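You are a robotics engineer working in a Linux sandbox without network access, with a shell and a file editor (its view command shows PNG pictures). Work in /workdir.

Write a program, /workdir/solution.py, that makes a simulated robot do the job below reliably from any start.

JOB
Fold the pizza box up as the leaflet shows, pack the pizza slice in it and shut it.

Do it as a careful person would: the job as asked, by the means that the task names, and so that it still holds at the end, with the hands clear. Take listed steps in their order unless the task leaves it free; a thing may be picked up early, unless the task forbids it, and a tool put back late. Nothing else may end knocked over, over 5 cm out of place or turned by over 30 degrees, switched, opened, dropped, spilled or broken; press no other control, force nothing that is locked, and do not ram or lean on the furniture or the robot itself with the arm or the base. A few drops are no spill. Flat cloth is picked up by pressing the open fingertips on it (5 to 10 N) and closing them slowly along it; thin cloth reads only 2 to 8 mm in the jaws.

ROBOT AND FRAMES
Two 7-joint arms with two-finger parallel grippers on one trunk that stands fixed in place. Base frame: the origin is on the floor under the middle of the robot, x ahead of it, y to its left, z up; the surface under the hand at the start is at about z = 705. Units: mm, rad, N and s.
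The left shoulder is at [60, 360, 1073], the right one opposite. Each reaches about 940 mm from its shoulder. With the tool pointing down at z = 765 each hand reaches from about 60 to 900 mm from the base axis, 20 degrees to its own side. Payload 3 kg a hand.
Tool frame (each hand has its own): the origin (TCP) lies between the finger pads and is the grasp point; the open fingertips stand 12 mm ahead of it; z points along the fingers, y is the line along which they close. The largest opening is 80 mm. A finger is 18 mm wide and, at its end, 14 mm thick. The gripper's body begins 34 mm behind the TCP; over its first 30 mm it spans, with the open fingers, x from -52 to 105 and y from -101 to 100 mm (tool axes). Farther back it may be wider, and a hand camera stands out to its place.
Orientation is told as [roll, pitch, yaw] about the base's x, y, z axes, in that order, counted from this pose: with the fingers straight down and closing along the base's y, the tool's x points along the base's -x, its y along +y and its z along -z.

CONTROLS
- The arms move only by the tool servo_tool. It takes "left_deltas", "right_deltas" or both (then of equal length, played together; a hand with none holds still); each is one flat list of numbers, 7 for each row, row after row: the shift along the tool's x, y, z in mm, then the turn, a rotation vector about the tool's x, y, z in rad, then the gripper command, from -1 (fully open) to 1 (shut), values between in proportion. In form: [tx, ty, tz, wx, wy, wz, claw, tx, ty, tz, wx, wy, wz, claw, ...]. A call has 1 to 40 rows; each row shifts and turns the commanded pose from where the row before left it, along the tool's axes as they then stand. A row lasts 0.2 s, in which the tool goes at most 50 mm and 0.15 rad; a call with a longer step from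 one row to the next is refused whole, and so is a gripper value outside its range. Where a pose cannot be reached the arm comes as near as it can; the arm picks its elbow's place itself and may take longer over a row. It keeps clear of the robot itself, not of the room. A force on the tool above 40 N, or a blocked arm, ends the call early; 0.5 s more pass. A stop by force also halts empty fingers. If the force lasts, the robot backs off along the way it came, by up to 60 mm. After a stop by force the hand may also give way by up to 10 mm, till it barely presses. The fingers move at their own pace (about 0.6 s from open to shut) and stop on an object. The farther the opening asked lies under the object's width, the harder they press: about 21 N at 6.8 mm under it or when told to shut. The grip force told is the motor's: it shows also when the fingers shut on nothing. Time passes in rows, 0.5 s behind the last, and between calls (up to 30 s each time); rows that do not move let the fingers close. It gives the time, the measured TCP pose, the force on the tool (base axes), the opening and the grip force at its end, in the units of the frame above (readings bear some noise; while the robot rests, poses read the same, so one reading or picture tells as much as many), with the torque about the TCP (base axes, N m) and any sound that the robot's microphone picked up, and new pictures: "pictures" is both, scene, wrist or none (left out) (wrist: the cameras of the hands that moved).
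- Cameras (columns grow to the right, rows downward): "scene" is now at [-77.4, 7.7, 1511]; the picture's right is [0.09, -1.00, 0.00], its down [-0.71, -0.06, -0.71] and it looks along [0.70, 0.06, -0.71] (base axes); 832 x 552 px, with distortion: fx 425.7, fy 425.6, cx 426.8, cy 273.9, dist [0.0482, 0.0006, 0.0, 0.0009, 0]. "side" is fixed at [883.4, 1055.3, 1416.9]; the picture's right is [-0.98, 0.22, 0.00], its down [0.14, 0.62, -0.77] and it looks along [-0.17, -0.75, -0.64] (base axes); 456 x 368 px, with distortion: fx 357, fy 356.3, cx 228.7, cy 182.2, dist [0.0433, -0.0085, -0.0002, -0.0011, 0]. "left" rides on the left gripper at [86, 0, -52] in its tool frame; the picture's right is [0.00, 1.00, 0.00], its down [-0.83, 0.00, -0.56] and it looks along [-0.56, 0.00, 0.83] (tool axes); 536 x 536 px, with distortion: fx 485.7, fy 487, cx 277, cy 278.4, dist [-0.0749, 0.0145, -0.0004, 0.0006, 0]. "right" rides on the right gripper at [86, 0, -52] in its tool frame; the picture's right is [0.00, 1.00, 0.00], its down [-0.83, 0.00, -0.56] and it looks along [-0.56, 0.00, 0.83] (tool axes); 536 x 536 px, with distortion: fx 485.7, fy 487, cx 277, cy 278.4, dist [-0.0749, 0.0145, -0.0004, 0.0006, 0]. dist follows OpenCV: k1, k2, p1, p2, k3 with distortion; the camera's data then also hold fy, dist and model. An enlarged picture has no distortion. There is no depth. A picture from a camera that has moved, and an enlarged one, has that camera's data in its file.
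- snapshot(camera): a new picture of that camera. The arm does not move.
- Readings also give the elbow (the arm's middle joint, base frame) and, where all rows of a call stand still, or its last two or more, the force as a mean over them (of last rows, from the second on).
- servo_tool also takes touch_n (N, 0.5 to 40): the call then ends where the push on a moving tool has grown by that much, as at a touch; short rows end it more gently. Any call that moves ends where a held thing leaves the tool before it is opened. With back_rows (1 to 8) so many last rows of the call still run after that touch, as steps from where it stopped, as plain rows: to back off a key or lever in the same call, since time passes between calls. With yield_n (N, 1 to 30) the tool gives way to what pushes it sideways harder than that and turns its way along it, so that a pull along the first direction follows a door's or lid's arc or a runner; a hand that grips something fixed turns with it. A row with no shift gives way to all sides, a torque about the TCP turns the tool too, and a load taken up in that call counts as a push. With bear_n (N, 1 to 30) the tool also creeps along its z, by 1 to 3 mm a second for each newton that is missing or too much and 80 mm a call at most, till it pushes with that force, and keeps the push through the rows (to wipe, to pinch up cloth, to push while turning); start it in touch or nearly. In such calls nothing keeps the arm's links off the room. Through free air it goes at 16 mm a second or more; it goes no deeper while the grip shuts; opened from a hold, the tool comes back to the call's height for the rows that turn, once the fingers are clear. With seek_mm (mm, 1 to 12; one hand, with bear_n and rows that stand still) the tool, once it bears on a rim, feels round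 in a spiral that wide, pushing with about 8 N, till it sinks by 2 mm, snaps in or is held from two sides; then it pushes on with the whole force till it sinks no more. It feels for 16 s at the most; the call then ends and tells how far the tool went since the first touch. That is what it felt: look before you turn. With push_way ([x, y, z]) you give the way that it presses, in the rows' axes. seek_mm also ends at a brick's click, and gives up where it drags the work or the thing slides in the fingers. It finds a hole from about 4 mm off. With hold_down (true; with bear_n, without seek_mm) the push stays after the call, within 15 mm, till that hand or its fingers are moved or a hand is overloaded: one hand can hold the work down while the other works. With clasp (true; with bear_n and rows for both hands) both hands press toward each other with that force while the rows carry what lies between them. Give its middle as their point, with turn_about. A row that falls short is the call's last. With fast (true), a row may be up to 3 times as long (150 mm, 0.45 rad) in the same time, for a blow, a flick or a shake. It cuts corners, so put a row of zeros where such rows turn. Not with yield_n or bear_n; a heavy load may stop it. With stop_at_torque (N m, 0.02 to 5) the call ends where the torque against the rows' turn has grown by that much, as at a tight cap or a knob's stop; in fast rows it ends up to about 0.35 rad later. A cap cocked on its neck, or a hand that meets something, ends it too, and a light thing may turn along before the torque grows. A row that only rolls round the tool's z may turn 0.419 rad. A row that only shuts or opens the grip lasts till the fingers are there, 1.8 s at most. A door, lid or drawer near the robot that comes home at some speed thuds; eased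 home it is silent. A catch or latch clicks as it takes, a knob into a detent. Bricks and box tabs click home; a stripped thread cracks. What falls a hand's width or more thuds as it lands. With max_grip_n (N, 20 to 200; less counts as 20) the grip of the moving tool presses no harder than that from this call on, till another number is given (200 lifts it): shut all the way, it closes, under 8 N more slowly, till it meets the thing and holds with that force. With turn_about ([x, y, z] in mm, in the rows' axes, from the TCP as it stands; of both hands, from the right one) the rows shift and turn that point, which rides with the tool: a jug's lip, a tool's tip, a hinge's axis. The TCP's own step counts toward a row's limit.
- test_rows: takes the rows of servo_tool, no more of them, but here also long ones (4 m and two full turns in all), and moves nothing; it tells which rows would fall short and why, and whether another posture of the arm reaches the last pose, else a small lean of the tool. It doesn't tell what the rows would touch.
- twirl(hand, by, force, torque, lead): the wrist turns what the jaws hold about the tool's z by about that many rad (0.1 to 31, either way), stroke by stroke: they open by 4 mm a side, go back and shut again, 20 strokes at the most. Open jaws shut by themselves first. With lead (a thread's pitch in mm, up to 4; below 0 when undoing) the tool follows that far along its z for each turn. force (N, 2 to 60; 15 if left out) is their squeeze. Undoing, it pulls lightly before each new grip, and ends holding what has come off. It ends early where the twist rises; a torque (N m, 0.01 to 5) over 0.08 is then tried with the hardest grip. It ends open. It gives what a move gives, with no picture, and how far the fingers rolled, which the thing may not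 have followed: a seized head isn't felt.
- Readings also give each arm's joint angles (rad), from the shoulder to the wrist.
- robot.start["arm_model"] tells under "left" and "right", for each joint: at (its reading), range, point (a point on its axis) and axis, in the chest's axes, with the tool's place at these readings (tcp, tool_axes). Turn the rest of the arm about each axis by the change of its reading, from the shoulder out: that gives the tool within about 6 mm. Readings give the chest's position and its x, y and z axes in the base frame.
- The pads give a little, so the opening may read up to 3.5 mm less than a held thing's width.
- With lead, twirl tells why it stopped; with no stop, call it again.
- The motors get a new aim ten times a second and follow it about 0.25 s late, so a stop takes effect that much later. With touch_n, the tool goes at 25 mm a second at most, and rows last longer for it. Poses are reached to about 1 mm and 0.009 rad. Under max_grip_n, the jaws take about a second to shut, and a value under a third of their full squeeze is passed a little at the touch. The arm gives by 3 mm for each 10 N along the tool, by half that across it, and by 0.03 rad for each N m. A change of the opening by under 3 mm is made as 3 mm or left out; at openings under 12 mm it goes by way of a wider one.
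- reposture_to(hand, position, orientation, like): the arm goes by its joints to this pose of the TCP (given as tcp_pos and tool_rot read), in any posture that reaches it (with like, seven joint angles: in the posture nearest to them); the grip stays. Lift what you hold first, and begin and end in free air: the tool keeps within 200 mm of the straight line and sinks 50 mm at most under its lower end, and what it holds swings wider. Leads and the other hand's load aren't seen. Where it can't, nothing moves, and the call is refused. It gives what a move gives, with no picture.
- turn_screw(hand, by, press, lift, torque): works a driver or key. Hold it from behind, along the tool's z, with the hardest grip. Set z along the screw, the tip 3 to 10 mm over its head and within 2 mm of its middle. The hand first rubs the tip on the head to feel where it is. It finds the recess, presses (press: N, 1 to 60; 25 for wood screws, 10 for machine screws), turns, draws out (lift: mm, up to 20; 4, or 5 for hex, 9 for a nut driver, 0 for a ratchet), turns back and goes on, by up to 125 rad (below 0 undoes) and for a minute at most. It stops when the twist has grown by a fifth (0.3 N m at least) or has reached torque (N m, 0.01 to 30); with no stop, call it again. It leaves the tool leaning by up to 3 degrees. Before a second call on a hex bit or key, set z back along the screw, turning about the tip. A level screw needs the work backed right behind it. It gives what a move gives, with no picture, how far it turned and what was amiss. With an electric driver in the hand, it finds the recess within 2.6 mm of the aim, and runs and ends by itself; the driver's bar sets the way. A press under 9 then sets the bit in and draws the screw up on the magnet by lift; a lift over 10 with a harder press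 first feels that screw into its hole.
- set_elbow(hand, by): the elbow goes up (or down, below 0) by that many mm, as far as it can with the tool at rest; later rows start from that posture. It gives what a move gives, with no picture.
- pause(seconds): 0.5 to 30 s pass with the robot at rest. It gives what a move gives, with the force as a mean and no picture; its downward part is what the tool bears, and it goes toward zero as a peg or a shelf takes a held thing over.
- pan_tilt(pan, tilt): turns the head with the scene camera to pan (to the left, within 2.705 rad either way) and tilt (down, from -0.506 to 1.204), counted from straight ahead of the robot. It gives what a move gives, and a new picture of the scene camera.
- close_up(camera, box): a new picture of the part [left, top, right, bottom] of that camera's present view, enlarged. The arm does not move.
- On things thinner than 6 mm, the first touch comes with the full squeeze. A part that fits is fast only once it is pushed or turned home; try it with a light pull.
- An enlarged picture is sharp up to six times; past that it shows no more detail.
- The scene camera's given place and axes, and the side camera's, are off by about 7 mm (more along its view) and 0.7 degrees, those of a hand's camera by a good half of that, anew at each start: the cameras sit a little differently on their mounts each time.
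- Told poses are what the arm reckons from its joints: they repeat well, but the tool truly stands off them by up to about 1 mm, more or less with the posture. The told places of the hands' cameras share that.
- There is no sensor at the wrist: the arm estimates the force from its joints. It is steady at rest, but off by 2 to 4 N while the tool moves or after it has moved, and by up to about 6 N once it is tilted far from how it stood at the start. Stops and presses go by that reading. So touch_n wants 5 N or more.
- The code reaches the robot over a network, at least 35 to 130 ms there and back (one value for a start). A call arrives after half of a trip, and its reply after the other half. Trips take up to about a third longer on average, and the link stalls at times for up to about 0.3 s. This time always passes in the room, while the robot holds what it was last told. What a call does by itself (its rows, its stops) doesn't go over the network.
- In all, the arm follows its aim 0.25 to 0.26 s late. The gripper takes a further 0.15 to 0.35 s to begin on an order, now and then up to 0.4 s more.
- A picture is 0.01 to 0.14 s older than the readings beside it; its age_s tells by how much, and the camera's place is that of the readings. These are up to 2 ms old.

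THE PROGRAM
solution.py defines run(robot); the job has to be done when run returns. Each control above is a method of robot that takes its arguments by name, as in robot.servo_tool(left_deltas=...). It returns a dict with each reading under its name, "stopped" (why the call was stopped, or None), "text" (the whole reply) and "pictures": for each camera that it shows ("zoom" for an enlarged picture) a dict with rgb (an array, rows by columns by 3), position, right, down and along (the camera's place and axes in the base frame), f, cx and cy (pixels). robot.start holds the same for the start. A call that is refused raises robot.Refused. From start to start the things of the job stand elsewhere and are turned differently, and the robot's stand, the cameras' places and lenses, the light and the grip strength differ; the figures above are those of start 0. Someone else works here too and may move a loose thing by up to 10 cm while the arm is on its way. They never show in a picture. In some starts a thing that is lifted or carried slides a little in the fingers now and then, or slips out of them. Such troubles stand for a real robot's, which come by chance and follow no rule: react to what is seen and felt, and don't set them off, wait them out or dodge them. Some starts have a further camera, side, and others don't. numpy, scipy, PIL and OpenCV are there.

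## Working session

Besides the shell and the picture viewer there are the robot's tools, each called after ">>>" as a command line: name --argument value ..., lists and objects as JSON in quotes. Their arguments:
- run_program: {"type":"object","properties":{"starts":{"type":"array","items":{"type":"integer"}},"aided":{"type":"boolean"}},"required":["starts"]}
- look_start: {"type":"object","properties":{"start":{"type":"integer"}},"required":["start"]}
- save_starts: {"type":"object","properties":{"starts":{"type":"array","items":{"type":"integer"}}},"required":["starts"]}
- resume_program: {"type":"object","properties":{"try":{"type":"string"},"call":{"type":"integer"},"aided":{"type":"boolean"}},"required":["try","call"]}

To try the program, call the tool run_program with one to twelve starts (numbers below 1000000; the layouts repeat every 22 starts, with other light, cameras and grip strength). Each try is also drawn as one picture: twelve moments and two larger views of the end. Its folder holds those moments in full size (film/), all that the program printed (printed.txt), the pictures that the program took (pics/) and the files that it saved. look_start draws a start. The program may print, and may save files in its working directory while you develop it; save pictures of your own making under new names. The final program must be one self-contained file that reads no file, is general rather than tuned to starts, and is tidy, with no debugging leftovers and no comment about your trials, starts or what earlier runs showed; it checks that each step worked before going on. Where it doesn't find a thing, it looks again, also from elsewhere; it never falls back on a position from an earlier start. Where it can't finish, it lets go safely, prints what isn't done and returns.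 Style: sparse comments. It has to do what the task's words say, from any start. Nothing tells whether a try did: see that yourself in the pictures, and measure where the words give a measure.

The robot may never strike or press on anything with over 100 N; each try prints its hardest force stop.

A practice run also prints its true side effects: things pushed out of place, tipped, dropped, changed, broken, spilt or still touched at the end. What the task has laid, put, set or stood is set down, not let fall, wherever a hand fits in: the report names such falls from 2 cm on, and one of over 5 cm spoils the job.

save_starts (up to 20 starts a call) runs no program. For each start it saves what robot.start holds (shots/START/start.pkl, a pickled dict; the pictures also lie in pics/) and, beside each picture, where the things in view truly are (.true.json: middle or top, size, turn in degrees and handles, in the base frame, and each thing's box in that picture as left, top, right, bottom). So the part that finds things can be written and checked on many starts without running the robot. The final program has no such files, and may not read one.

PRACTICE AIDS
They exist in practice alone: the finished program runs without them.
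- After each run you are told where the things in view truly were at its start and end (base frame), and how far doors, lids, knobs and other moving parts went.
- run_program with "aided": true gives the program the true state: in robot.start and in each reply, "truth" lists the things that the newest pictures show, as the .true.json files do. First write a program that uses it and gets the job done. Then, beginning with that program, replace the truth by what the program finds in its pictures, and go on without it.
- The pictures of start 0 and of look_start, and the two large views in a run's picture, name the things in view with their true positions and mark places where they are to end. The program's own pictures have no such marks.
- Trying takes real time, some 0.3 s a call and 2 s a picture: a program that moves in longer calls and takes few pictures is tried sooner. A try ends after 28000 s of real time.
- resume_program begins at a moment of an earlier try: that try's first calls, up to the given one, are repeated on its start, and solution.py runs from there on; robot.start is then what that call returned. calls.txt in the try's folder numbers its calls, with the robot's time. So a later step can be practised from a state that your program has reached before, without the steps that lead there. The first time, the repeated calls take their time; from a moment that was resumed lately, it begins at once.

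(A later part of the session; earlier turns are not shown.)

View /workdir/runs/066_start201/film.png

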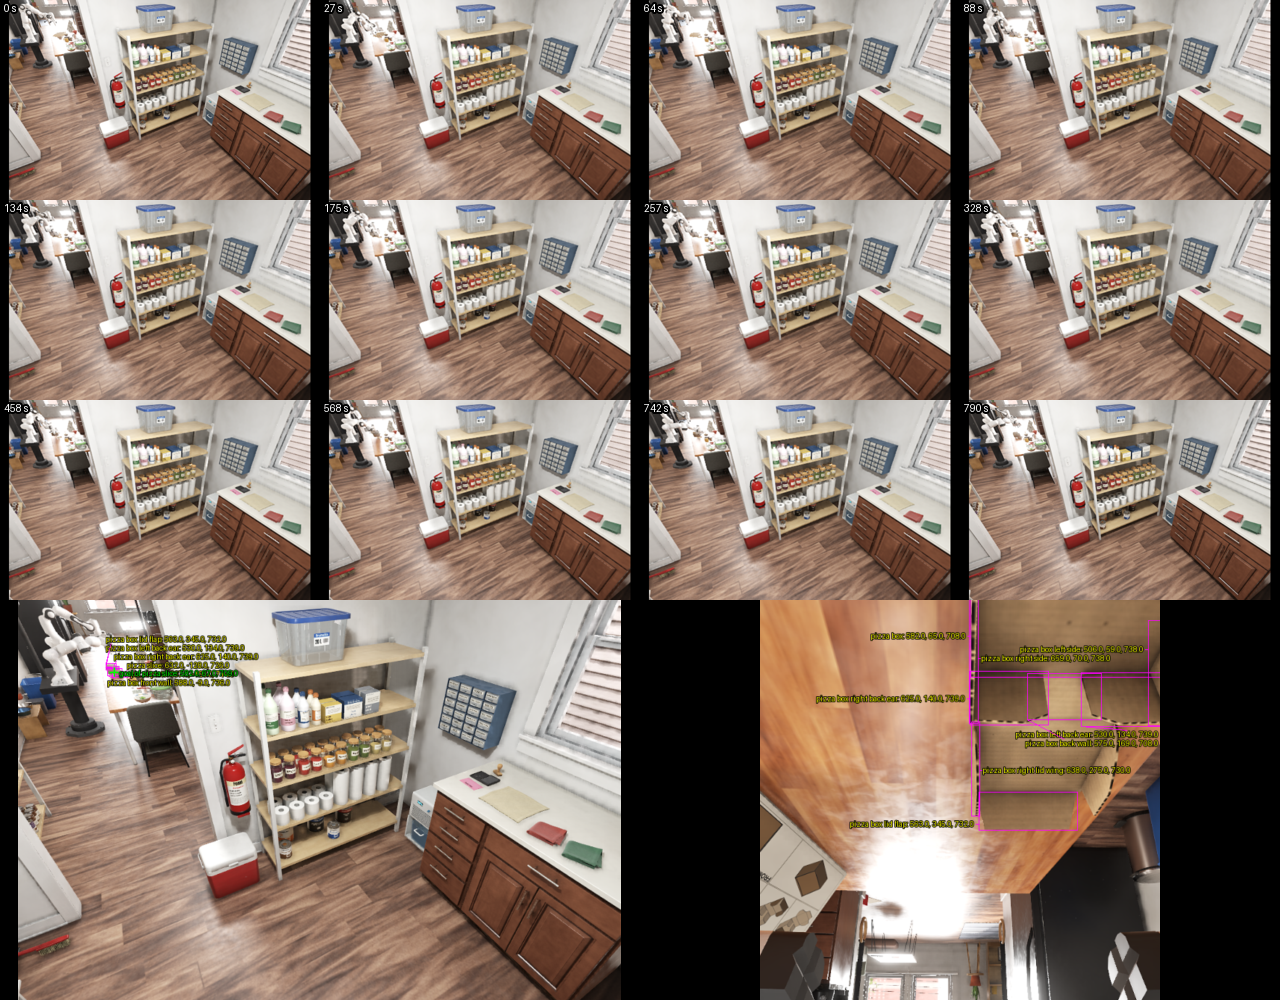

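```bash
cd /workdir && sed -n 1,420p src/d_job.py
```

```text
# ---------------------------------------------------------------- the job

MIDDLE = vec(650, 150, 0)

# name: point on the crease, way to the free edge, length, the tool's axes for prying and for pushing
EDGES = {
    'near': (vec(-76.5, -35, 0), -U, 59.3, ori(-90, 5, 2), ori(-90, 0, 2)),
    'far': (vec(76.5, -35, 0), U, 59.3, ori(-90, -5, 2), ori(-90, 0, 2)),
    'top': (vec(0, -136.5, 0), -V, 61, ori(0, 0, 5), ori(0)),
    'near_wing': (vec(-72, 234, 0), -U, 50.5, ori(-90, 5, 5), ori(-90, 0, 5)),
    'far_wing': (vec(72, 234, 0), U, 50.5, ori(-90, -5, 5), ori(-90, 0, 5)),
    'flap': (vec(0, 271, 0), V, 49.5, ori(0, 0, -5), ori(-90, 0, 10))}

# hand, point on the card, the tool's axes, opening
ON_INNER = 'right', vec(0, -168, 3), ori(90, 0, -15), OPEN
ON_INNER_END = 'right', vec(0, -182, 3), ori(90, 0, -18), OPEN
ON_LID = 'left', vec(0, 160, 3), ori(-90, 0, 24), OPEN
OVER_TRAY = 'right', vec(0, 152, 3), ori(90, 0, -25), 44
ON_WALL = 'right', vec(86, -66, 62), ori(90, 0, -28), OPEN

# hand, the v looked at, the tool's yaw and lean
FROM_BEHIND = 'left', 90, -90, 0
FROM_FRONT = 'right', -60, 90, 0
AT_LID = 'left', 240, -90, 0
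AT_FLAP = 'left', 245, 0, 12
AT_BACK = 'left', 150, 0, 12
AT_TRAY = 'right', 0, 0, 14
AT_INNER = 'right', -95, 0, 12
HAND_BODY = vec(*[(x, y, z) for x in (-40, 40) for y in (-105, 105) for z in range(-270, 0, 60)])
BACK_CREASE = vec(0, 74.1, 1.5)
SLICE_WIDTH, SLICE_GRIP, BOX_FLOOR = 35.3, 28.5, 3.5


def close(pose, other, mm, degrees):
    return np.hypot(*(pose - other)[:2]) < mm and abs(sin(pose[2] - other[2])) < sin(degrees)


def roomiest(yaws, spare):
    """The pose of the box that leaves the most to spare; spare(spot) lists the margins in mm."""
    x, y, yaw = np.meshgrid(np.arange(450, 780, 5.0), np.arange(-100, 350, 5.0), yaws)

    def spot(u, v):
        return x + 1j * y + (u + 1j * v) * np.exp(1j * np.radians(yaw))

    best = (np.exp(-np.array(spare(spot)) / 12).sum(0) + 0.003 * np.abs(yaw)).argmin()
    return vec(x.flat[best], y.flat[best], yaw.flat[best])


def tray_place(plate, edge):
    """Where both hands reach the sides and ears, clear of the plate."""
    left, right, plate = (complex(*p) for p in (SHOULDER['left'], SHOULDER['right'], plate))
    return roomiest(np.arange(-15, 11, 2.5), lambda spot: [
        780 - abs(spot(47, -38) - right), 780 - abs(spot(146, -35) - left), abs(spot(-150, -35) - left) - 320,
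        *[abs(spot(*p) - plate) - 95 for p in ((-72, -200), (72, -200), (0, -240))],
        abs(spot(0, -290) - plate) - 75, spot(0, 0).imag - 125, 825 - abs(spot(0, 63) - right),
        *[spot(-62, v).real - edge for v in (-182, 160)]])


def lid_place(plate, edge):
    """Where the right hand can hold the lid down while the left one reaches its wings."""
    left, right, plate = (complex(*p) for p in (SHOULDER['left'], SHOULDER['right'], plate))
    return roomiest([5], lambda spot: [
        820 - abs(spot(-13, 152) - right), 780 - abs(spot(86, -66) - right), abs(spot(-130, 234) - left) - 330,
        *[abs(spot(u, -76) - plate) - 115 for u in (-77, 0, 77)], spot(0, 0).imag - max(plate.imag + 100, 30),
        *[spot(*p).real - edge for p in ((-80, -74), (-80, 74), (-60, 234))], edge + 210 - spot(0, 0).real])


class Job(Rig):

    def __init__(self, robot):
        super().__init__(robot)
        self.mounts = {hand: np.zeros(6) for hand in HANDS}
        self.folds = dict.fromkeys(PANELS, 0.0)
        self.plate = self.edge = self.holding = self.last_look = None
        self.laid = False

    def steps(self):
        return [('finding the blank, the plate and the table edge', self.survey),
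                ('sliding the blank to where both hands reach', self.place_blank),
                ('the near side', lambda: self.fold_side('near')),
                ('the far side', lambda: self.fold_side('far')),
                ('the far back ear', lambda: self.fold_ear('far_back', ON_INNER_END, -90, 148)),
                ('the near back ear', lambda: self.fold_ear('near_back', ON_INNER_END, -90, 148)),
                ('the near front ear', lambda: self.fold_ear('near_front', ON_LID, 90, 145)),
                ('the far front ear', lambda: self.fold_ear('far_front', ON_LID, 90, 145)),
                ('the front wall', self.raise_front),
                ('the inner wall', self.roll_inner),
                ('moving the tray to where both hands reach', self.hold_lid),
                ('the near wing', lambda: self.fold_wing('near_wing')),
                ('the far wing', lambda: self.fold_wing('far_wing')),
                ('the flap', self.fold_flap),
                ('the back wall', self.raise_back),
                ('packing the slice', self.pack),
                ('shutting the lid', self.shut)]

    # ------------------------------------------------------------ looking

    def view(self, hand):
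        view = View(self.robot.snapshot(camera=hand)['pictures'][hand], hand, self.mounts[hand])
        other = self.measured(OTHER[hand])
        view.hide(other.place + HAND_BODY @ other.axes.T)
        return view

    def go(self, hand, v, yaw, lean, distance=400, pose=None):
        """Take a hand to where its camera looks at the box (or at the thing at pose)."""
        R = turn(0, 0, yaw) @ ori(0, lean)
        clear = 240 if hand == 'left' and self.folds['back'] else 150
        self.swing(hand, self.at(v * V, R, LENS + distance * GAZE, pose, gap=OPEN), clear)

    def look(self, hand, *where, **how):
        self.go(hand, *where, **how)
        return self.view(hand)

    def locate(self, view, unsure=(), span=130, twist=35):
        """Follow the box from where it was; where that fits badly, search round about."""
        unsure = [*unsure, *(name for name in ('front', 'back') if 0 < self.folds[name] < 80)]
        only = sorted(set(PANELS) - family(unsure))
        pose, quality = fit([view], self.pose, self.folds, only, near=True)
        if quality < 0.85:
            found = search(view, self.pose, self.folds, only, span, twist)
            if found[1] > min(max(quality + 0.1, 0.78), quality + 0.45):
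                pose, quality = found
        if quality > 0.45:
            self.pose = pose
        view.learn(self.pose, self.folds)
        return quality

    def see(self, lookout, **limits):
        """Find the box anew, and the angle of each named panel, up to its limit."""
        self.last_look = lookout, limits
        hand, v, yaw, lean = lookout
        unsure = [name for name in limits if self.folds[name] > 45]
        for aside, distance in ((0, 400), (20, 480), (-20, 480)):
            view = self.look(hand, v, yaw + aside, lean, distance)
            if self.locate(view, unsure, *((24, 5) if self.holding else ())) > 0.45 or self.holding:
                break
        else:
            raise Trouble('the box is not to be seen')
        for name, limit in limits.items():
            self.folds[name] = read_angle(view, self.pose, self.folds, name, np.arange(limit, -1, -2.0))
        return view

    def watch(self):
        """Make sure, with the left hand's camera as it stands, that the box has not been moved."""
        before = self.pose
        if self.locate(self.view('left')) < 0.25 or not close(self.pose, before, 9, 3):
            raise Trouble('the box has been moved')

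    def survey(self):
        self.pose = MIDDLE
        if self.locate(self.view('left'), span=170) < 0.6:
            self.see(FROM_BEHIND)
        self.plate = self.edge = None
        for back, y in ((70, -180), (140, -150), (10, -250), (30, -90)):
            view = self.look('right', 0, 0, 19, 420, pose=(self.pose[0] - back, y, 0))
            piece = find_slice(view, PLATE_FLOOR)
            if self.plate is None and piece is not None:
                self.plate = find_plate(view, piece)
            if self.plate is not None:
                self.edge = find_table_edge(view, self.plate)
            if self.edge:
                return
        raise Trouble('the plate or the edge of the table is not to be seen')

    def calibrate(self):
        """Work out how the cameras sit on the hands, from views of the blank from three sides."""
        views = [self.look(*lookout) for lookout in (
            ('left', 170, 60, 0), ('left', 130, -15, 12), FROM_BEHIND,
            ('right', -110, -45, 12), ('right', -70, 15, 12), FROM_FRONT)]
        mounts = dict(self.mounts)
        pose, quality = fit(views, self.pose, self.folds, PANELS, mounts)
        if quality < 0.5:
            raise Trouble('the views of the blank do not agree')
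        self.pose, self.mounts = pose, mounts

    # ------------------------------------------------------------ holding and shifting

    def hold(self, spot, force):
        """One hand keeps the card down; the hand that did so before stays till it is needed."""
        hand, point, R, gap = spot
        if self.holding is not spot:
            self.press(hand, point, R, force, gap)
        elif abs(self.force(hand)[2] - force) > 7:
            self.bear_down(hand, force, True)
        self.holding = spot

    def slide(self, goal):
        spots = {'left': (vec(0, 215, 3), ori(-90)), 'right': (vec(-45, -100, 3), ori(0, -15))}
        for hand, (point, R) in spots.items():
            self.press(hand, point, R, 8, gap=0, stay=False)
        change = 1.08 * (goal - self.pose)  # the fingertips slip a little on the card
        count = 3 + int((np.hypot(*change[:2]) + 4 * abs(change[2])) // 14)
        poses = [self.pose + change * i / count for i in range(1, count + 1)]
        ways = {hand: [self.at(vec(*point[:2], self.tip(hand)[2]), R, pose=pose) for pose in poses]
                for hand, (point, R) in spots.items()}
        self.pose = goal
        self.play(ways, bear_n=8)
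        self.go(*FROM_FRONT)

    def place_blank(self):
        goal = tray_place(self.plate, self.edge)
        for _ in range(4):
            self.see(FROM_BEHIND)
            if close(self.pose, goal, 12, 3):
                self.calibrate()
                self.hold(ON_INNER, 25)
                return self.watch()
            self.slide(goal)
        raise Trouble('the blank does not follow the hands')

    def place_tray(self):
        """Drag the tray by its front wall."""
        goal, wall = lid_place(self.plate, self.edge), vec(0, -70.6, 26)
        self.holding = None
        for _ in range(3):
            self.see(FROM_BEHIND)
            if close(self.pose, goal, 15, 6):
                return
            self.swing('right', self.at(wall, ori(0), gap=30), 110)
            self.watch()
            self.pinch('right', self.at(wall, ori(0)), 30, (7, 11))
            self.pose = goal
            self.move('right', self.at(wall + 0.5 * Z, ori(0), step=12), self.at(wall, ori(0)))
            self.let_go('right', 24, 70)
        raise Trouble('the tray does not follow the hand')

    def hold_lid(self):
        self.place_tray()
        self.see(AT_LID)
        self.hold(OVER_TRAY, 24)
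        self.watch()

    # ------------------------------------------------------------ folding

    def pry(self, hand, name, to=75):
        """Raise a flat panel by the friction of the shut fingers on its edge."""
        crease, way, length, R, _ = EDGES[name]
        face = vec(0, -14 * np.sign(R[:, 1] @ way), 12)

        def at(r, z, step=40):
            return self.at(crease + r * way + z * Z, R, face, gap=0, step=step)

        self.swing(hand, at(length + 10, 80), 100)
        self.move(hand, at(length + 7, 10, 25), at(length + 6, -3, 2))
        z = floor = self.tip(hand, face)[2]
        r = length + 3
        for _ in range(5):
            self.move(hand, at(r + 3, z, 1.5), at(r, z, 1.5))
            idle = self.force(hand) @ way
            while self.force(hand) @ way - idle < 9 and r > length - 19:
                r -= 1.5
                z -= max(0, self.tip(hand, face)[2] - floor - 0.3)
                self.move(hand, at(r, z, 1.5))
            here = self.tip(hand, face)
            reached = (here - crease) @ way
            if reached < length + 1.5:
                break
            floor, r = max(here[2] + 0.9, 0.5), reached + 1  # caught on the edge of the table
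            z += floor - here[2]
        else:
            raise Trouble('the fingers do not get to the edge of the card')
        arm = length - 3
        self.move(hand, *[at(r - arm * (1 - cos(t)), z + arm * sin(t), 1.5 if t <= 10 else 2.5)
                          for t in range(5, to + 1, 5)])
        self.move(hand, *[at((length + 4) * cos(t), (length + 4) * sin(t), 10)
                          for t in np.linspace(to - 10, 30, 4)], at(length + 15, 32))
        self.folds[name] = 0.45 * to

    def push(self, hand, name, to, seconds, force=0):
        """Bend a raised panel well past upright and keep it there; card springs back by two fifths."""
        crease, way, length, _, R = EDGES[name]
        start = min(self.folds[name], 34)
        depth = min(length / 4, length * sin(start) - 8)
        side = -np.round(R.T @ way)

        def at(r, t, out=0, step=40):
            touch = side * (14 + depth / 3 if side[1] else 9.5) + TIP - depth * Z
            if t > 108:
                touch, r = side * (14 if side[1] else 6) + TIP, r - 0.9 * depth
            radial, normal = way * cos(t) + Z * sin(t), Z * cos(t) - way * sin(t)
            return self.at(crease + r * radial + 1.5 * (Z - normal) + out * way, R, touch, gap=0, step=step)

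        self.swing(hand, at(length, start + 15, 30), 90)
        self.move(hand, at(length, start + 15, 30, 15), at(length, start, 12, 10))
        self.move(hand, *[at(length - 1, t, step=5) for t in np.linspace(start, to, 16)])
        if force:
            self.bear(hand, force, 15)
            if not 13 < self.tip(hand)[2] < 34:
                self.folds[name] = 60
                raise Trouble('the fingers did not bear on the panel')
        self.pause(seconds)
        self.folds[name] = rest = 0.6 * (to + 0.4 * force)
        self.move(hand, *[at(length, t, step=8) for t in np.linspace(to, rest - 15, 7)],
                  at(length, rest - 15, 20))

    def stand_up(self, name, lookout, *pushing):
        """Pry a panel off the table if it still lies there, then push it over."""
        if self.folds[name] < 16:
            self.pry(lookout[0], name)
            self.expect(name, lookout, 16)
        self.push(lookout[0], name, *pushing)

    def expect(self, name, lookout, least):
        self.see(lookout, **{name: self.folds[name]})
        if self.folds[name] < least:
            raise Trouble(f'the panel has stayed at {self.folds[name]:.0f} degrees')

    def fold_side(self, name):
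        self.hold(ON_INNER, 25)
        self.stand_up(name, FROM_BEHIND, 138, 6, 24)
        self.folds.update({name + '_front': -11, name + '_back': -11})  # bent out by the floor
        self.see(FROM_BEHIND)

    def fold_ear(self, name, held_at, yaw, to):
        self.hold(held_at, 12)
        hand = OTHER[held_at[0]]
        side, hinge = PANELS[name][:2]
        grip = vec(*np.sign(hinge) * (127.5, 114.7), 1.5)
        held = placed(name, {side: 90})[0].T @ ori(yaw)

        def at(angle, upright=89):
            R, t = placed(name, {side: upright, name: angle})
            return self.at(R @ grip + t, R @ held, TCP)

        start, rest = self.folds[name], 0.6 * to
        self.pinch(hand, at(start, self.folds[side]), 40)
        self.move(hand, at(start), *map(at, np.linspace(start, to, 20)))
        self.pause(8)
        self.folds[name] = rest
        self.move(hand, *map(at, np.linspace(to, rest, 8)), at(rest, self.folds[side]))
        self.let_go(hand, 24)

    def raise_front(self):
        """Stand the inner wall up, then pull the front wall up by it."""
        self.hold(ON_LID, 22)
        if not self.folds['top']:
            self.see(AT_INNER)
        self.stand_up('top', AT_INNER, 140, 8)
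        self.see(AT_INNER)
        held = placed('inner', {'top': 90})[0].T @ ori(0)

        def at(front, slope, step=40):
            R, t = placed('inner', {'front': front, 'top': (slope - front) / 2, 'inner': (slope - front) / 2})
            return self.at(R @ vec(0, -190, 1.5) + t, R @ held, TCP, step=step)

        self.pinch('right', at(0, 80), 60)
        self.move('right', *[at(93 * s, 78 + 34 * s, 5) for s in np.linspace(0, 1, 13)])
        self.pause(8)
        self.folds.update(front=50, top=29, inner=29)
        self.move('right', *[at(front, 112) for front in np.linspace(93, 55, 5)])
        self.let_go('right', 40, 40)

    def roll_inner(self):
        """One finger backs the front wall while the other rolls the inner wall down into the slots."""
        self.last_look = FROM_BEHIND, {}
        self.hold(ON_LID, 22)

        def at(v, z, lean, gap, step=40):
            return self.at(vec(0, v, z), ori(0, 0, -lean), vec(0, -gap / 2, 12), gap=gap, step=step)

        def move(*way, **options):
            self.move('right', *way, may_slip=True, **options)

        def seat(opening):
            move(*[at(-77, 22, 0, opening)] * 6)
            self.bear('right', 26, 18, may_slip=True)
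            move(self.aim['right'].but(up=9, gap=opening + 4))
            self.sync('right')

        self.swing('right', at(-180, 110, 40, 45), 130)
        move(at(-165, 58, 40, 45, 20), max_grip_n=200)
        for v, z, lean in ((-122, 41, 42), (-98, 43, 46), (-77, 45, 46), (-76.5, 52, 20), (-76.5, 55, 0)):
            move(at(v, z, lean, 45, 5))
        for force in (10, 15):
            self.bear('right', force, may_slip=True)
        move(self.aim['right'].but(up=9))
        self.sync('right')
        move(*[at(-76, 22, 0, gap) for gap in range(42, 17, -3)])
        for opening in (13, 10, 10.6, 9.5, 10, 10.3):
            move(*[at(-76, 22, 0, min(self.gap('right') - 3, 18)).but(gap=0)] * 4)
            for _ in range(5):  # rocking walks the tabs over the floor
                gap = self.gap('right')
                if gap < 10 or self.clicks:
                    break
                move(*[at(-76, 22, lean, max(gap - 2 - i / 3, 9.4)).but(gap=0)
                       for i, lean in enumerate((2, 4, 6, 8, 10, 12, 12, 12, 9, 6, 3, 0, 0, 0))])
            seat(opening)
            if self.clicks:
                break
        else:
            move(*[at(-79, 26, 0, gap) for gap in range(20, OPEN + 1, 10)], at(-79, 90, 0, OPEN, 15))
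            raise Trouble('the tabs do not click into the slots')
        if opening < 13:
            seat(13)
        self.folds.update(near=89, far=89, near_front=90, far_front=90, front=90, top=90, inner=90)
        self.let_go('right', 24, 70)
        self.swing('right', self.at(vec(0, -90, 120), ori(0), gap=30), 110)

    def fold_wing(self, name):
        self.hold(OVER_TRAY, 24)
        self.stand_up(name, AT_LID, 160, 8)
        self.expect(name, AT_LID, 80)

    def fold_flap(self):
        """The flap stays short of square: it is what wedges the lid shut."""
        self.hold(OVER_TRAY, 24)
        self.stand_up('flap', AT_FLAP, 115, 6)
        self.expect('flap', AT_FLAP, 54)

    def lid_slope(self):
        R, t = placed('lid', self.folds)
        _, v, z = R @ vec(0, 271, 1.5) + t - BACK_CREASE
        return np.degrees(np.arctan2(z, v))

    def behind_lid(self, u, slope, out, R, tool, step):
        """An open hand at the lid's far edge, where that has turned about the back crease."""
        point = BACK_CREASE + u * U + 197 * (V * cos(slope) + Z * sin(slope)) + out * V
        return self.at(point, R, tool, gap=OPEN, step=step)
```

```bash
cd /workdir && sed -n 420,640p src/d_job.py
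```

```text
        return self.at(point, R, tool, gap=OPEN, step=step)

    def hoist_lid(self):
        """Lift the lid by a wing, so that it stays high enough for a finger to get under it."""
        wing, start = self.folds['near_wing'], self.folds['back']
        held = placed('near_wing', {'near_wing': 90})[0].T @ ori(-90, 0, 3)

        def at(back):
            R, t = placed('near_wing', {'near_wing': wing - back / 8, 'back': back})
            return self.at(R @ vec(-109, 212, 1.5) + t, turn(-back / 3, 0, 0) @ R @ held, TCP, step=8)

        self.pinch('left', at(start), 30)
        self.move('left', *map(at, np.linspace(start, 60, 13)))
        self.pause(5)
        self.folds.update(back=17, lid=6)
        self.move('left', *map(at, np.linspace(60, 24, 5)))
        self.let_go('left', 30)

    def raise_back(self):
        self.swivel.update(left=20, right=50)
        self.go(*AT_LID)
        self.hold(ON_WALL, 18)
        self.go(*FROM_BEHIND)
        self.watch()
        if self.folds['back'] < 10:
            self.hoist_lid()
            self.expect('back', AT_BACK, 10)

        def at(slope, out=0, step=8):
            R = ori(-90, 0, np.interp(slope, (20, 85), (30, 20)))
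            return self.behind_lid(86, slope, out, R, vec(-11, 0, 0), step)

        start = max(self.lid_slope() - 10, 10)
        self.swing('left', at(start, 50), 240)
        self.move('left', at(start, 50, 25), at(start, 12, 12), *map(at, np.linspace(start, 91, 13)))
        self.pause(6)
        self.folds.update(back=36, lid=8)
        self.move('left', *[at(slope, step=15) for slope in np.linspace(91, 38, 5)], at(36, 40, 40))
        self.expect('back', AT_BACK, 24)

    # ------------------------------------------------------------ packing and shutting

    def inside(self, piece, margin=0):
        B, o = frame(self.pose)
        corners = (on_table(piece, vec((-51, 0, 0), (51, 25, 0), (51, -25, 0))) - o) @ B
        return bool((np.abs(corners[:, :2]) < 74 + margin).all())

    def slice_floor(self, piece):
        if self.inside(piece, 12):
            return BOX_FLOOR
        return PLATE_FLOOR if np.linalg.norm(piece[:2] - self.plate) < 60 else 0

    def seek_slice(self):
        for dx, dy, distance in ((0, 0, 340), (-60, 0, 460), (-60, -110, 440), (-60, 110, 440)):
            view = self.look('right', 0, 0, 12, distance, pose=(*self.plate + (dx, dy), 0))
            piece = find_slice(view, PLATE_FLOOR)
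            if piece is not None:
                plate = find_plate(view, piece)
                self.plate = self.plate if plate is None else plate
                return piece
        raise Trouble('the slice is not to be seen')

    def over_slice(self, piece):
        """Go to above the slice and see that it lies still; gives its pose, and the hand's yaw on it."""
        for _ in range(4):
            piece = self.seek_slice() if piece is None else piece
            floor, facing = self.slice_floor(piece), 0 if cos(piece[2]) > -0.2 else 180
            self.swing('right', self.at(vec(0, 0, floor + 100), ori(facing), TCP, piece, gap=SLICE_WIDTH + 16), 100)
            seen = find_slice(self.view('right'), floor)
            if seen is not None and close(seen, piece, 3, 3):
                return (seen + piece) / 2 if abs(seen - piece)[2] < 3 else seen, facing
            piece = seen
        raise Trouble('the slice does not lie still')

    def close_a_little(self):
        """The jaws make this order as their least step, 3 mm; being past it, they do not drive on."""
        self.pause(0.5)
        self.move('right', self.aim['right'].but(gap=self.gap('right') - 2.3), may_slip=True)
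        self.pause(0.5)

    def take_slice(self, piece):
        """Set the jaws beside the narrow end and move them up the wedge till it fits; squeeze from just clear of it."""
        def at(along, **how):
            return self.at(vec(along, 0, self.slice_floor(piece) + SLICE_GRIP), ori(facing), TCP, piece, **how)

        for least in (1.3, 1.2, 1.1, 1):
            piece, facing = self.over_slice(piece)
            self.move('right', at(1).but(up=50), max_grip_n=200)
            self.move('right', at(1, step=5), touch_n=8)
            self.move('right', at(1, gap=SLICE_WIDTH + 3.3))
            self.close_a_little()
            self.move('right', at(12.5, step=1.5), may_slip=True)
            for along in np.arange(11.8, 4, -0.7):
                self.move('right', at(along), may_slip=True)
                if self.grip_force() < 0.25:
                    break
            grip = at(along - 0.8)
            self.move('right', grip, may_slip=True)
            self.close_a_little()
            if self.grip_force() > least:
                return grip, facing
            self.release_slice()
        raise Trouble('the jaws do not get hold of the slice')

    def grip_force(self):
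        """The reading is noisy, so it is taken as a mean."""
        readings = []
        for _ in range(4):
            self.pause(0.5)
            readings.append(self.now['right_gripper_force'])
        return np.mean(readings)

    def holds_slice(self):
        return self.now['right_gripper_force'] > 0.8 and not self.now['stopped'] or self.grip_force() > 0.4

    def carry(self, *way):
        for aim in way:
            for _ in range(5):
                self.move('right', aim, may_slip=True)
                arrived = not self.now['stopped']
                if not self.holds_slice():
                    raise Trouble('the slice has slipped out of the jaws')
                if arrived:
                    break

    def release_slice(self):
        here = self.aim['right'].but(gap=SLICE_WIDTH + 11, step=20)
        self.move('right', here, may_slip=True)
        self.move('right', here, here, here.but(up=90))

    def set_down(self, place):
        self.carry(place.but(up=30, step=15), place.but(up=10, step=10))
        self.move('right', place.but(step=4), may_slip=True)
        self.release_slice()

    def pack(self):
        """A slice that has slipped into the box is taken up again and set down properly."""
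        self.holding = None
        self.swivel['right'] = 30
        self.go(*FROM_BEHIND)
        piece = find_slice(self.see(AT_TRAY), BOX_FLOOR)
        if piece is None or not self.inside(piece, 12):
            piece = None
        elif self.laid and self.inside(piece):
            return
        self.laid = False
        grip, facing = self.take_slice(piece)
        place = self.at(vec(8 * cos(facing), 3, BOX_FLOOR + SLICE_GRIP), ori(facing), TCP)
        try:
            self.carry(grip.but(up=14, step=5), grip.but(up=80, step=12), place.but(up=82, step=20))
            self.watch()
        except Trouble:
            if self.holds_slice():
                self.carry(self.aim['right'].at_least(115), grip.but(up=80, step=20))
                self.set_down(grip)
            raise
        self.set_down(place)
        self.laid = True
        piece = find_slice(self.see(AT_TRAY), BOX_FLOOR)
        if piece is None or not self.inside(piece):
            raise Trouble('the slice is not in the box')

    def shut(self):
        self.hold(ON_WALL, 18)
        self.watch()

        def behind(slope, out=0, step=8):
            R = ori(0, 0, np.interp(slope, (40, 85), (42, 36)))
            return self.behind_lid(0, slope, out, R, vec(0, -57, 0), step)

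        def on_lid(lid, r):
            (Q, t), R = placed('lid', {'back': 90, 'lid': lid}), ori(0, 0, 37)
            point = Q @ vec(0, 133 + r, -7 * abs(R[:, 1] @ Q[:, 2])) + t
            return self.at(point, R, vec(0, -47, 12), step=4)

        def astride(lid, step=40):
            """One fingertip behind the back wall, the other on the lid."""
            return self.at(vec(0, 76.3, 48), ori(0, 0, 10 + 0.94 * (90 - lid)), vec(0, 40, 11.5), step=step)

        def on_flap(lid, flap, r, off=0, step=40):
            (Q, t), R = placed('flap', {'back': 90, 'lid': lid, 'flap': flap}), ori(90, 0, -40)
            return self.at(Q @ vec(0, 271 + r, -off - 8 * abs(R[:, 0] @ Q[:, 2])) + t, R, gap=0, step=step)

        start = self.lid_slope() - 13
        self.swing('left', behind(start, 40), 240)
        self.move('left', behind(start, 15, 25), *map(behind, np.linspace(start, 85, 7)))
        self.move('left', *[on_lid(*x) for x in ((0, 110), (15, 90), (30, 79), (43, 79))])
        self.holding = None
        self.move('right', self.at(vec(86, -74, 76), ori(90, 0, -28), step=5),
                  self.at(vec(86, -125, 100), ori(90, 0, -35), step=15),
                  self.at(vec(0, -135, 140), ori(90, 0, -40), gap=0, step=20))
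        self.sync('right')
        self.move('left', on_lid(52, 79), astride(61, 4))
        self.move('right', on_flap(61, 52, 35, 10, 15),
                  *[on_flap(61, flap, 35, step=4) for flap in np.linspace(52, 116, 8)])
        for lid, flap, r in ((65, 115, 33), (68, 114, 29), (72, 109, 22), (75, 105, 16)):
            self.play({'left': [astride(lid)] * 2, 'right': [on_flap(lid, flap, r)] * 2})
        self.move('right', on_flap(75, 105, 16, 20, 5), self.at(vec(0, -130, 130), ori(90, 0, -30), step=20))
        self.move('left', *map(astride, np.linspace(75, 91, 9)))
        self.pause(8)
        self.folds.update(back=88, lid=92, flap=88, near_wing=90, far_wing=90)
        last = self.aim['left']
        away = frame(self.pose)[0] @ V
        self.move('left', Aim(last.place + 4 * away + 15 * Z, last.axes, step=3),
                  Aim(last.place + 10 * away + 120 * Z, last.axes, step=20))
        self.go(*FROM_FRONT)
        self.pause(3)
        self.expect('lid', FROM_BEHIND, 82)

    # ------------------------------------------------------------ when a step fails

    def free_hands(self):
        """Let go of what is pinched and lift both hands clear."""
        self.holding = None
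        for hand in HANDS:
            self.sync(hand)
            if 1 < self.gap(hand) < 38:
                self.move(hand, self.aim[hand].but(gap=self.gap(hand) + 14), may_slip=True)
        self.play({hand: [self.aim[hand].but(up=30, step=8), self.aim[hand].but(up=30).at_least(250)]
                   for hand in HANDS}, may_slip=True)
        self.strained.update(HANDS)
```

```bash
cd /workdir && cat src/c_rig.py; cat src/dbg.py
```

```text
# ---------------------------------------------------------------- moving

TCP, TIP = vec(0, 0, 0), vec(0, 0, 12)
LENS, GAZE = vec(86, 0, -52), vec(-0.56, 0, 0.83)
OPEN = 80


class Aim(NamedTuple):
    """A pose of the TCP, with the opening to ask for and the length of the rows that lead there."""
    place: np.ndarray
    axes: np.ndarray
    gap: float = None
    step: float = 40

    def but(self, up=0, **changes):
        return self._replace(place=self.place + up * Z, **changes)

    def at_least(self, height):
        return self.but(up=max(0, TABLE + height - self.place[2]), step=40)

    def heading(self, hand):
        """The yaw, counted within the range of that arm's wrist."""
        x, y = self.place[:2] - SHOULDER[hand]
        least = np.degrees(np.arctan2(y, x)) - (225 if hand == 'left' else 135)
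        z, w = Rotation.from_matrix(self.axes @ DOWN).as_quat()[2:]
        return (np.degrees(2 * np.arctan2(z, w)) - least) % 360 + least


def twist(start, end):
    return Rotation.from_matrix(start.axes.T @ end.axes).as_rotvec()


def elbow_motion(model, joints, hand):
    """How far the elbow is swung outward, and the joint motion that swings it on with the tool at rest."""
    R, t, points, axes = np.eye(3), np.zeros(3), [], []
    for point, axis, change in zip(np.array(model['point']), np.array(model['axis']), joints - model['at']):
        points.append(R @ point + t)
        axes.append(R @ axis)
        Q = turn(*axis * np.degrees(change))
        R, t = R @ Q, t + R @ (point - Q @ point)
    points, axes = np.array(points), np.array(axes)
    line, elbow = points[4] - points[0], points[3] - points[0]
    line *= (-1 if hand == 'left' else 1) / np.linalg.norm(line)
    motion = np.linalg.svd(np.c_[np.cross(points, axes) / 300, axes].T)[2][-1]
    shift = motion[:3] @ np.cross(axes[:3], points[3] - points[:3])
    outward = np.cross(line, Z)
    swivel = np.degrees(np.arctan2(elbow @ outward, elbow @ np.cross(outward, line)))
    return swivel, motion * np.sign(shift @ np.cross(line, elbow))


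class Rig:
    """Leads the hands along lists of aims, given in the frame of the box."""

    def __init__(self, robot):
        self.robot, self.now = robot, robot.start
        self.pose = None
        self.aim = {hand: self.measured(hand).but(gap=min(self.gap(hand), OPEN)) for hand in HANDS}
        self.strained = set()
        self.swivel = {'left': 36, 'right': 14}
        self.clicks = 0

    def measured(self, hand):
        R = Rotation.from_euler('xyz', self.now[hand + '_tool_rot']).as_matrix() @ DOWN
        return Aim(vec(*self.now[hand + '_tcp_pos']), R)

    def sync(self, hand):
        self.aim[hand] = self.measured(hand).but(gap=self.aim[hand].gap)

    def gap(self, hand):
        return self.now[hand + '_finger_gap']

    def tip(self, hand, tool=TIP):
        (B, o), now = frame(self.pose), self.measured(hand)
        return B.T @ (now.place + now.axes @ tool - o)

    def force(self, hand):
        return frame(self.pose)[0].T @ self.now[hand + '_contact_force']

    def at(self, point, R, tool=TIP, pose=None, **how):
        """The aim that puts a point of the tool on a point of the box (or of the thing at pose)."""
        B, o = frame(self.pose if pose is None else pose)
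        return Aim(o + B @ (point - R @ tool), B @ R, **how)

    def rows(self, hand, way):
        rows = [self.aim[hand]]
        for aim in way:
            last = rows[-1]
            shift, w = aim.place - last.place, twist(last, aim)
            count = np.ceil(max(np.linalg.norm(shift) / aim.step, np.linalg.norm(w) / 0.13, 1) - 1e-6)
            gap = last.gap if aim.gap is None else aim.gap
            rows += [Aim(last.place + s * shift, last.axes @ turn(*np.degrees(s * w)), gap)
                     for s in np.arange(1, count + 1) / count]
        return rows[1:]

    def play(self, ways, may_slip=False, **options):
        rows = {hand: self.rows(hand, way) for hand, way in ways.items()}
        count = max(map(len, rows.values()))
        for first in range(0, count, 40):
            before, deltas = dict(self.aim), {hand + '_deltas': [] for hand in rows}
            for i in range(first, min(first + 40, count)):
                for hand in rows:
                    last, aim = before[hand], rows[hand][min(i, len(rows[hand]) - 1)]
                    row = *last.axes.T @ (aim.place - last.place), *twist(last, aim), 1 - aim.gap / 40
                    deltas[hand + '_deltas'] += map(float, row)
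                    before[hand] = aim
            self.now = self.robot.servo_tool(**deltas, pictures='none', **options)
            self.aim = before
            self.clicks += self.now['text'].count('click')
            short = max(np.linalg.norm(self.measured(hand).place - self.aim[hand].place) for hand in rows)
            stretched = 'out of reach' in self.now['text']
            if self.now['stopped'] or stretched or 'bear_n' in options:
                for hand in rows:
                    self.sync(hand)
                    self.strained.add(hand)
            if self.now['stopped']:
                if may_slip and 'held thing' in self.now['text']:
                    return
                raise Trouble(self.now['stopped'])
            if stretched and short > 8 and 'bear_n' not in options:
                raise Trouble('the arm does not reach')

    def move(self, hand, *way, **options):
        self.play({hand: way}, **options)

    def pause(self, seconds):
        self.now = self.robot.pause(seconds=seconds)

    def keep_elbow(self, hand):
        """The arms do not avoid each other; with the elbows out, their forearms stay apart."""
        model, joints = self.robot.start['arm_model'][hand], np.array(self.now[hand + '_joint angles'])
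        way = self.swivel[hand] - elbow_motion(model, joints, hand)[0]
        if -25 < way < 12 or joints[1] < 0.2:  # drawn in, the shoulder would turn the wrong way round
            return
        low, high = np.array(model['range']).T
        path = []
        for _ in range(120):
            swivel, motion = elbow_motion(model, joints, hand)
            joints = joints + 0.04 * np.sign(way) * motion
            if way * (self.swivel[hand] - swivel) < 0 or (joints < low).any() or (joints > high).any():
                break
            path.append(joints)
        place = {'position': self.now[hand + '_tcp_pos'], 'orientation': self.now[hand + '_tool_rot']}
        for joints in path[::-20][::-1]:
            self.now = self.robot.reposture_to(hand=hand, like=joints.tolist(), **place)
            self.sync(hand)

    def swing(self, hand, goal, height=150):
        """Up, over and round to above a goal, no lower than height."""
        if hand in self.strained:
            start = self.aim[hand].but(up=25, step=13)
            self.move(hand, start, start.at_least(height))
            self.sync(hand)
        start, goal = self.aim[hand].at_least(height), goal.at_least(height)
        a, b = start.heading(hand), goal.heading(hand)
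        between = [Aim(start.place + s * (goal.place - start.place), ori(a + s * (b - a)), goal.gap)
                   for s in np.linspace(0, 1, int(abs(b - a) // 100) + 2)[1:-1]]
        self.move(hand, start, *between, goal)
        if hand in self.strained:
            self.sync(hand)
            self.strained.discard(hand)
        self.keep_elbow(hand)

    def bear(self, hand, force, rows=12, **options):
        self.move(hand, *[self.aim[hand]] * rows, bear_n=force, **options)

    def bear_down(self, hand, force, stay):
        self.bear(hand, force, 8, hold_down=stay, push_way=(-self.aim[hand].axes[2]).tolist())

    def press(self, hand, point, R, force, gap=OPEN, stay=True):
        """Put the fingertips on the card and bear down."""
        lowest = 8 * abs(R[2, 0]) + (gap / 2 + 13) * abs(R[2, 1])
        spot = self.at(point + lowest * Z, R, gap=gap)
        self.swing(hand, spot.but(up=100))
        self.move(hand, spot.but(up=12, step=25), spot.but(up=1, step=5))
        self.bear_down(hand, force, stay)
        if abs(self.tip(hand)[2] - lowest - point[2]) > 9:
            raise Trouble('the fingers did not come to rest on the card')

    def pinch(self, hand, grip, opening, thickness=(1.2, 5)):
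        """Come down astride a standing panel and shut the jaws on it."""
        self.swing(hand, grip.but(up=45, gap=opening), 110)
        self.move(hand, grip.but(up=45, step=40), grip.but(step=20), grip.but(gap=0), max_grip_n=20)
        self.move(hand, *[grip] * 3)
        if not thickness[0] < self.gap(hand) < thickness[1]:
            raise Trouble('the jaws did not close on the card')

    def let_go(self, hand, opening, rise=50):
        here = self.aim[hand].but(gap=opening)
        self.move(hand, *[here] * 3, here.but(up=rise))


# ================================================================ test only
import pickle, sys
np.set_printoptions(suppress=True)
TRUE={'left side':'near','right side':'far','left front ear':'near_front','left back ear':'near_back','right front ear':'far_front','right back ear':'far_back','front wall':'front','wall top':'top','inner wall':'inner','back wall':'back','lid':'lid','lid flap':'flap','left lid wing':'near_wing','right lid wing':'far_wing'}
OPT=dict(last=99,fix=False,trace=(9,16),state=None)
def true_state(r):
    T={t['name']:t for t in r.get('truth') or []}; a={TRUE[n[10:]]:t['now'] for n,t in T.items() if n[10:] in TRUE and 'now' in t}
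    P=[(vec(*PANELS[TRUE[n[10:]]][1]),vec(*t['pivot'][:2])) for n,t in T.items() if n[10:] in TRUE and (TRUE[n[10:]] in('near','far','front','back') or (TRUE[n[10:]] in('lid','flap') and abs(a.get('back',99))+abs(a.get('lid',99))<5))]
    pose=None
    if 'pizza box' in T: P.append((vec(0,0),vec(*T['pizza box']['centre'][:2])))
    if len(P)>1:
        X,Y=np.array([p[0] for p in P]),np.array([p[1] for p in P]); x,y=X-X.mean(0),Y-Y.mean(0)
        w=np.degrees(np.arctan2((x[:,0]*y[:,1]-x[:,1]*y[:,0]).sum(),(x*y).sum())); pose=vec(*Y.mean(0)-turn(0,0,w)[:2,:2]@X.mean(0),w)
    return T,a,pose
def f1(x): return ','.join(f'{v:.1f}' for v in x)
class Proxy:
    def __init__(s,r): s.r=r; s.start=r.start; s.Refused=r.Refused; s.n=0; s.log=open('log.txt','w'); s.tr=open('trace.txt','w'); s.trace=False; s.said={}; s.angles={}; s.shot=r.start
    def note(s,*x): print(*x,file=s.tr,flush=True)
    def __getattr__(s,name):
        def call(**k):
            if s.trace and name=='servo_tool': k['pictures']='both'
            r=getattr(s.r,name)(**k); s.n+=1; s.shot=r if name=='snapshot' else s.shot; s.log.write(r['text']+'\n\n'); s.log.flush()
            f=sys._getframe(1); N=[]
            while f:
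                if f.f_code.co_name not in('play','move','<lambda>','attempt','run','<module>','main'): N.append(f.f_code.co_name)
                f=f.f_back
            ex=' | '.join(l for l in r['text'].split('\n') if not l.startswith(('t:','left','right_','right joints','chest','head','stops so')))
            T,a,p=true_state(r); new={n:v for n,v in a.items() if abs(v-s.said.get(n,0))>1.5}; s.said.update(new); s.angles.update(a)
            hs=[h for h in HANDS if h+'_deltas' in k] ; j=s.job
            s.note(s.n,r.get('t',''),name[:4],'<'.join(N[:2]),*[f"{h[0]} tip {f1(frame(j.pose)[0].T@(vec(*r[h+'_tcp_pos'])+Rotation.from_euler('xyz',r[h+'_tool_rot']).as_matrix()@DOWN@TIP-frame(j.pose)[1]))} F {f1(frame(j.pose)[0].T@r[h+'_contact_force'])} g {r[h+'_finger_gap']} {r[h+'_gripper_force']}N" for h in hs],*[f'{n}={v:.0f}' for n,v in new.items()],'' if p is None else '@'+f1(p),'!'+ex[:150] if ex.strip() and name!='snapshot' else '')
            return r
        return call
class Job(Job):
    def __init__(s,robot):
        robot=Proxy(robot); robot.job=s; super().__init__(robot); s.k=0
        if OPT['state']:
            s.__dict__.update(eval(OPT['state'],dict(array=np.array,np=np))); s.holding=globals().get(s.holding or ''); s.strained=set(HANDS); s.last_look=None
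    def steps(s):
        def wrap(i,f):
            def g():
                s.robot.trace=i in OPT['trace']; print(f'[{i}]',end=' '); s.robot.note('STEP',i)
                st={k:getattr(s,k) for k in('pose','mounts','folds','plate','edge','swivel','clicks')}; st['holding']=next((k for k,v in globals().items() if v is s.holding and v is not None),None); st['first']=i
                print(i,s.robot.n,s.now['t'],repr(st).replace('\n',''),file=open('states.txt','a'))
                f()
            return g
        return [(n,wrap(i,f)) for i,(n,f) in enumerate(super().steps())][getattr(s,'first',0):OPT['last']+1]
    def view(s,hand):
        v=super().view(hand); s.k+=1; T,a,p=true_state(s.robot.shot)
        pickle.dump(dict(pic=s.robot.shot['pictures'][hand],hand=hand,mount=s.mounts[hand],pose=s.pose,holding=s.holding and s.holding[0],folds=dict(s.folds),look=s.last_look,T=T,a=a,p=p,by=sys._getframe(2).f_code.co_name,n=s.robot.n),open(f'v{s.robot.n:03d}.pkl','wb'))
        return v
    def off(s,p): return f1([*(frame(p)[0].T[:2,:2]@(s.pose-p)[:2]),s.pose[2]-p[2]]) if p is not None else '?'
    def see(s,lookout,**ranges):
        v=super().see(lookout,**ranges); T,a,p=true_state(s.robot.shot); a=s.robot.angles
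        tr={n:a.get(n,0)+(a.get('inner',0) if n=='top' else 0.7*(a.get('lid',0)-s.folds['lid']) if n=='back' else 0) for n in ranges}
        txt=' '.join(f"{n}={s.folds[n]:.0f}/{tr[n]:.0f}" for n in ranges)+f' ({s.off(p)} q{agreement(v,s.pose,s.folds):.1f})'
        print(txt,end=' '); s.robot.note('  SEE',txt)
        if OPT['fix']:
            for n in ranges:
                if abs(tr[n]-s.folds[n])>8: s.folds[n]=tr[n]
            if p is not None and s.mounts['left'].any() and (np.hypot(*(s.pose-p)[:2])>5 or abs(s.pose[2]-p[2])>2): s.pose=p
        return v
    def watch(s):
        try: super().watch()
        finally: T,a,p=true_state(s.robot.shot); print(f'W({s.off(p)})',end=' '); s.robot.note('  WATCH',s.off(p))
    def survey(s):
        super().survey(); T=true_state(s.robot.shot)[0]; print('edge',round(s.edge),'plate',s.plate.round(),T.get('pizza plate',{}).get('centre'),end=' ')
    def calibrate(s):
        super().calibrate(); print('cal',s.off(true_state(s.robot.shot)[2]),'at',s.pose.round(),end=' '); s.robot.note(s.mounts)
```

```bash
cd /workdir && sed -n 640,720p src/d_job.py; cat src/mk; cat dev/mont.py; head -30 runs/066_start201/calls.txt; ls runs/066_start201/film
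```

```text
        self.strained.update(HANDS)

    def recover(self):
        self.free_hands()
        if self.last_look:
            self.go(*FROM_FRONT)
            self.go(*FROM_BEHIND)
            lookout, limits = self.last_look
            self.see(lookout, **limits)
        if self.folds['front'] == 90 and not close(self.pose, lid_place(self.plate, self.edge), 30, 10):
            self.place_tray()


def attempt(job, step, tries=4):
    for i in range(tries):
        try:
            if i:
                job.recover()
            step()
            return True
        except (Trouble, job.robot.Refused) as trouble:
            print(f'  {trouble}')
    return False


def run(robot):
    job = Job(robot)
    steps = job.steps()
    for i, (name, step) in enumerate(steps):
        if not attempt(job, step):
            try:
                job.free_hands()
            except (Trouble, robot.Refused) as trouble:
                print(f'  {trouble}')
            print('Not done:', '; '.join(name for name, _ in steps[i:]))
            return
    print('The box is folded, packed and shut.')
#!/bin/bash
cd /workdir/src; cat a_model.py b_vision.py c_rig.py d_job.py $(for x in "$@"; do echo $x.py; done) > ../solution.py; python3 -m py_compile ../solution.py
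import sys,cv2,numpy as np
ims=[cv2.imread(p) for p in sys.argv[2:]]; n=int(sys.argv[1])
S=int(1500/n) if n>3 else 500
ims=[cv2.resize(i,(S,S),interpolation=cv2.INTER_AREA) for i in ims]
while len(ims)%n: ims.append(np.zeros_like(ims[0]))
cv2.imwrite('/tmp/c.png',np.vstack([np.hstack(ims[i:i+n]) for i in range(0,len(ims),n)]))
1 0.1 s snapshot
2 3.7 s servo_tool
3 3.8 s snapshot
4 7.9 s servo_tool
5 8.8 s reposture_to
6 10.5 s reposture_to
7 12.1 s reposture_to
8 12.2 s snapshot
9 13.9 s servo_tool
10 16.1 s servo_tool
11 18.3 s servo_tool
12 20.9 s servo_tool
13 22.3 s reposture_to
14 24.5 s servo_tool
15 26.7 s servo_tool
16 30.3 s servo_tool
17 31.9 s servo_tool
18 35.3 s servo_tool
19 36.9 s servo_tool
20 38.5 s servo_tool
21 39.7 s reposture_to
22 39.9 s snapshot
23 45.2 s servo_tool
24 46.1 s reposture_to
25 47.6 s reposture_to
26 47.7 s snapshot
27 50.7 s servo_tool
28 50.8 s snapshot
29 53.8 s servo_tool
30 54.9 s reposture_to
00_0s.png
01_27s.png
02_64s.png
03_88s.png
04_134s.png
05_175s.png
06_257s.png
07_328s.png
08_458s.png
09_568s.png
10_742s.png
11_790s.png
```

```bash
cd /workdir && python3 - <<'E'
from PIL import Image, ImageDraw
import glob
fs=sorted(glob.glob('runs/066_start201/pics/*_left.png'))[-12:]
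W=Image.new('RGB',(4*400,3*400))
for i,f in enumerate(fs):
    im=Image.open(f).convert('RGB').resize((400,400)); ImageDraw.Draw(im).text((5,5),f[-12:],fill=(255,255,0)); W.paste(im,(i%4*400,i//4*400))
W.save('/tmp/m201.png')
E
```

```text
(no output)
```

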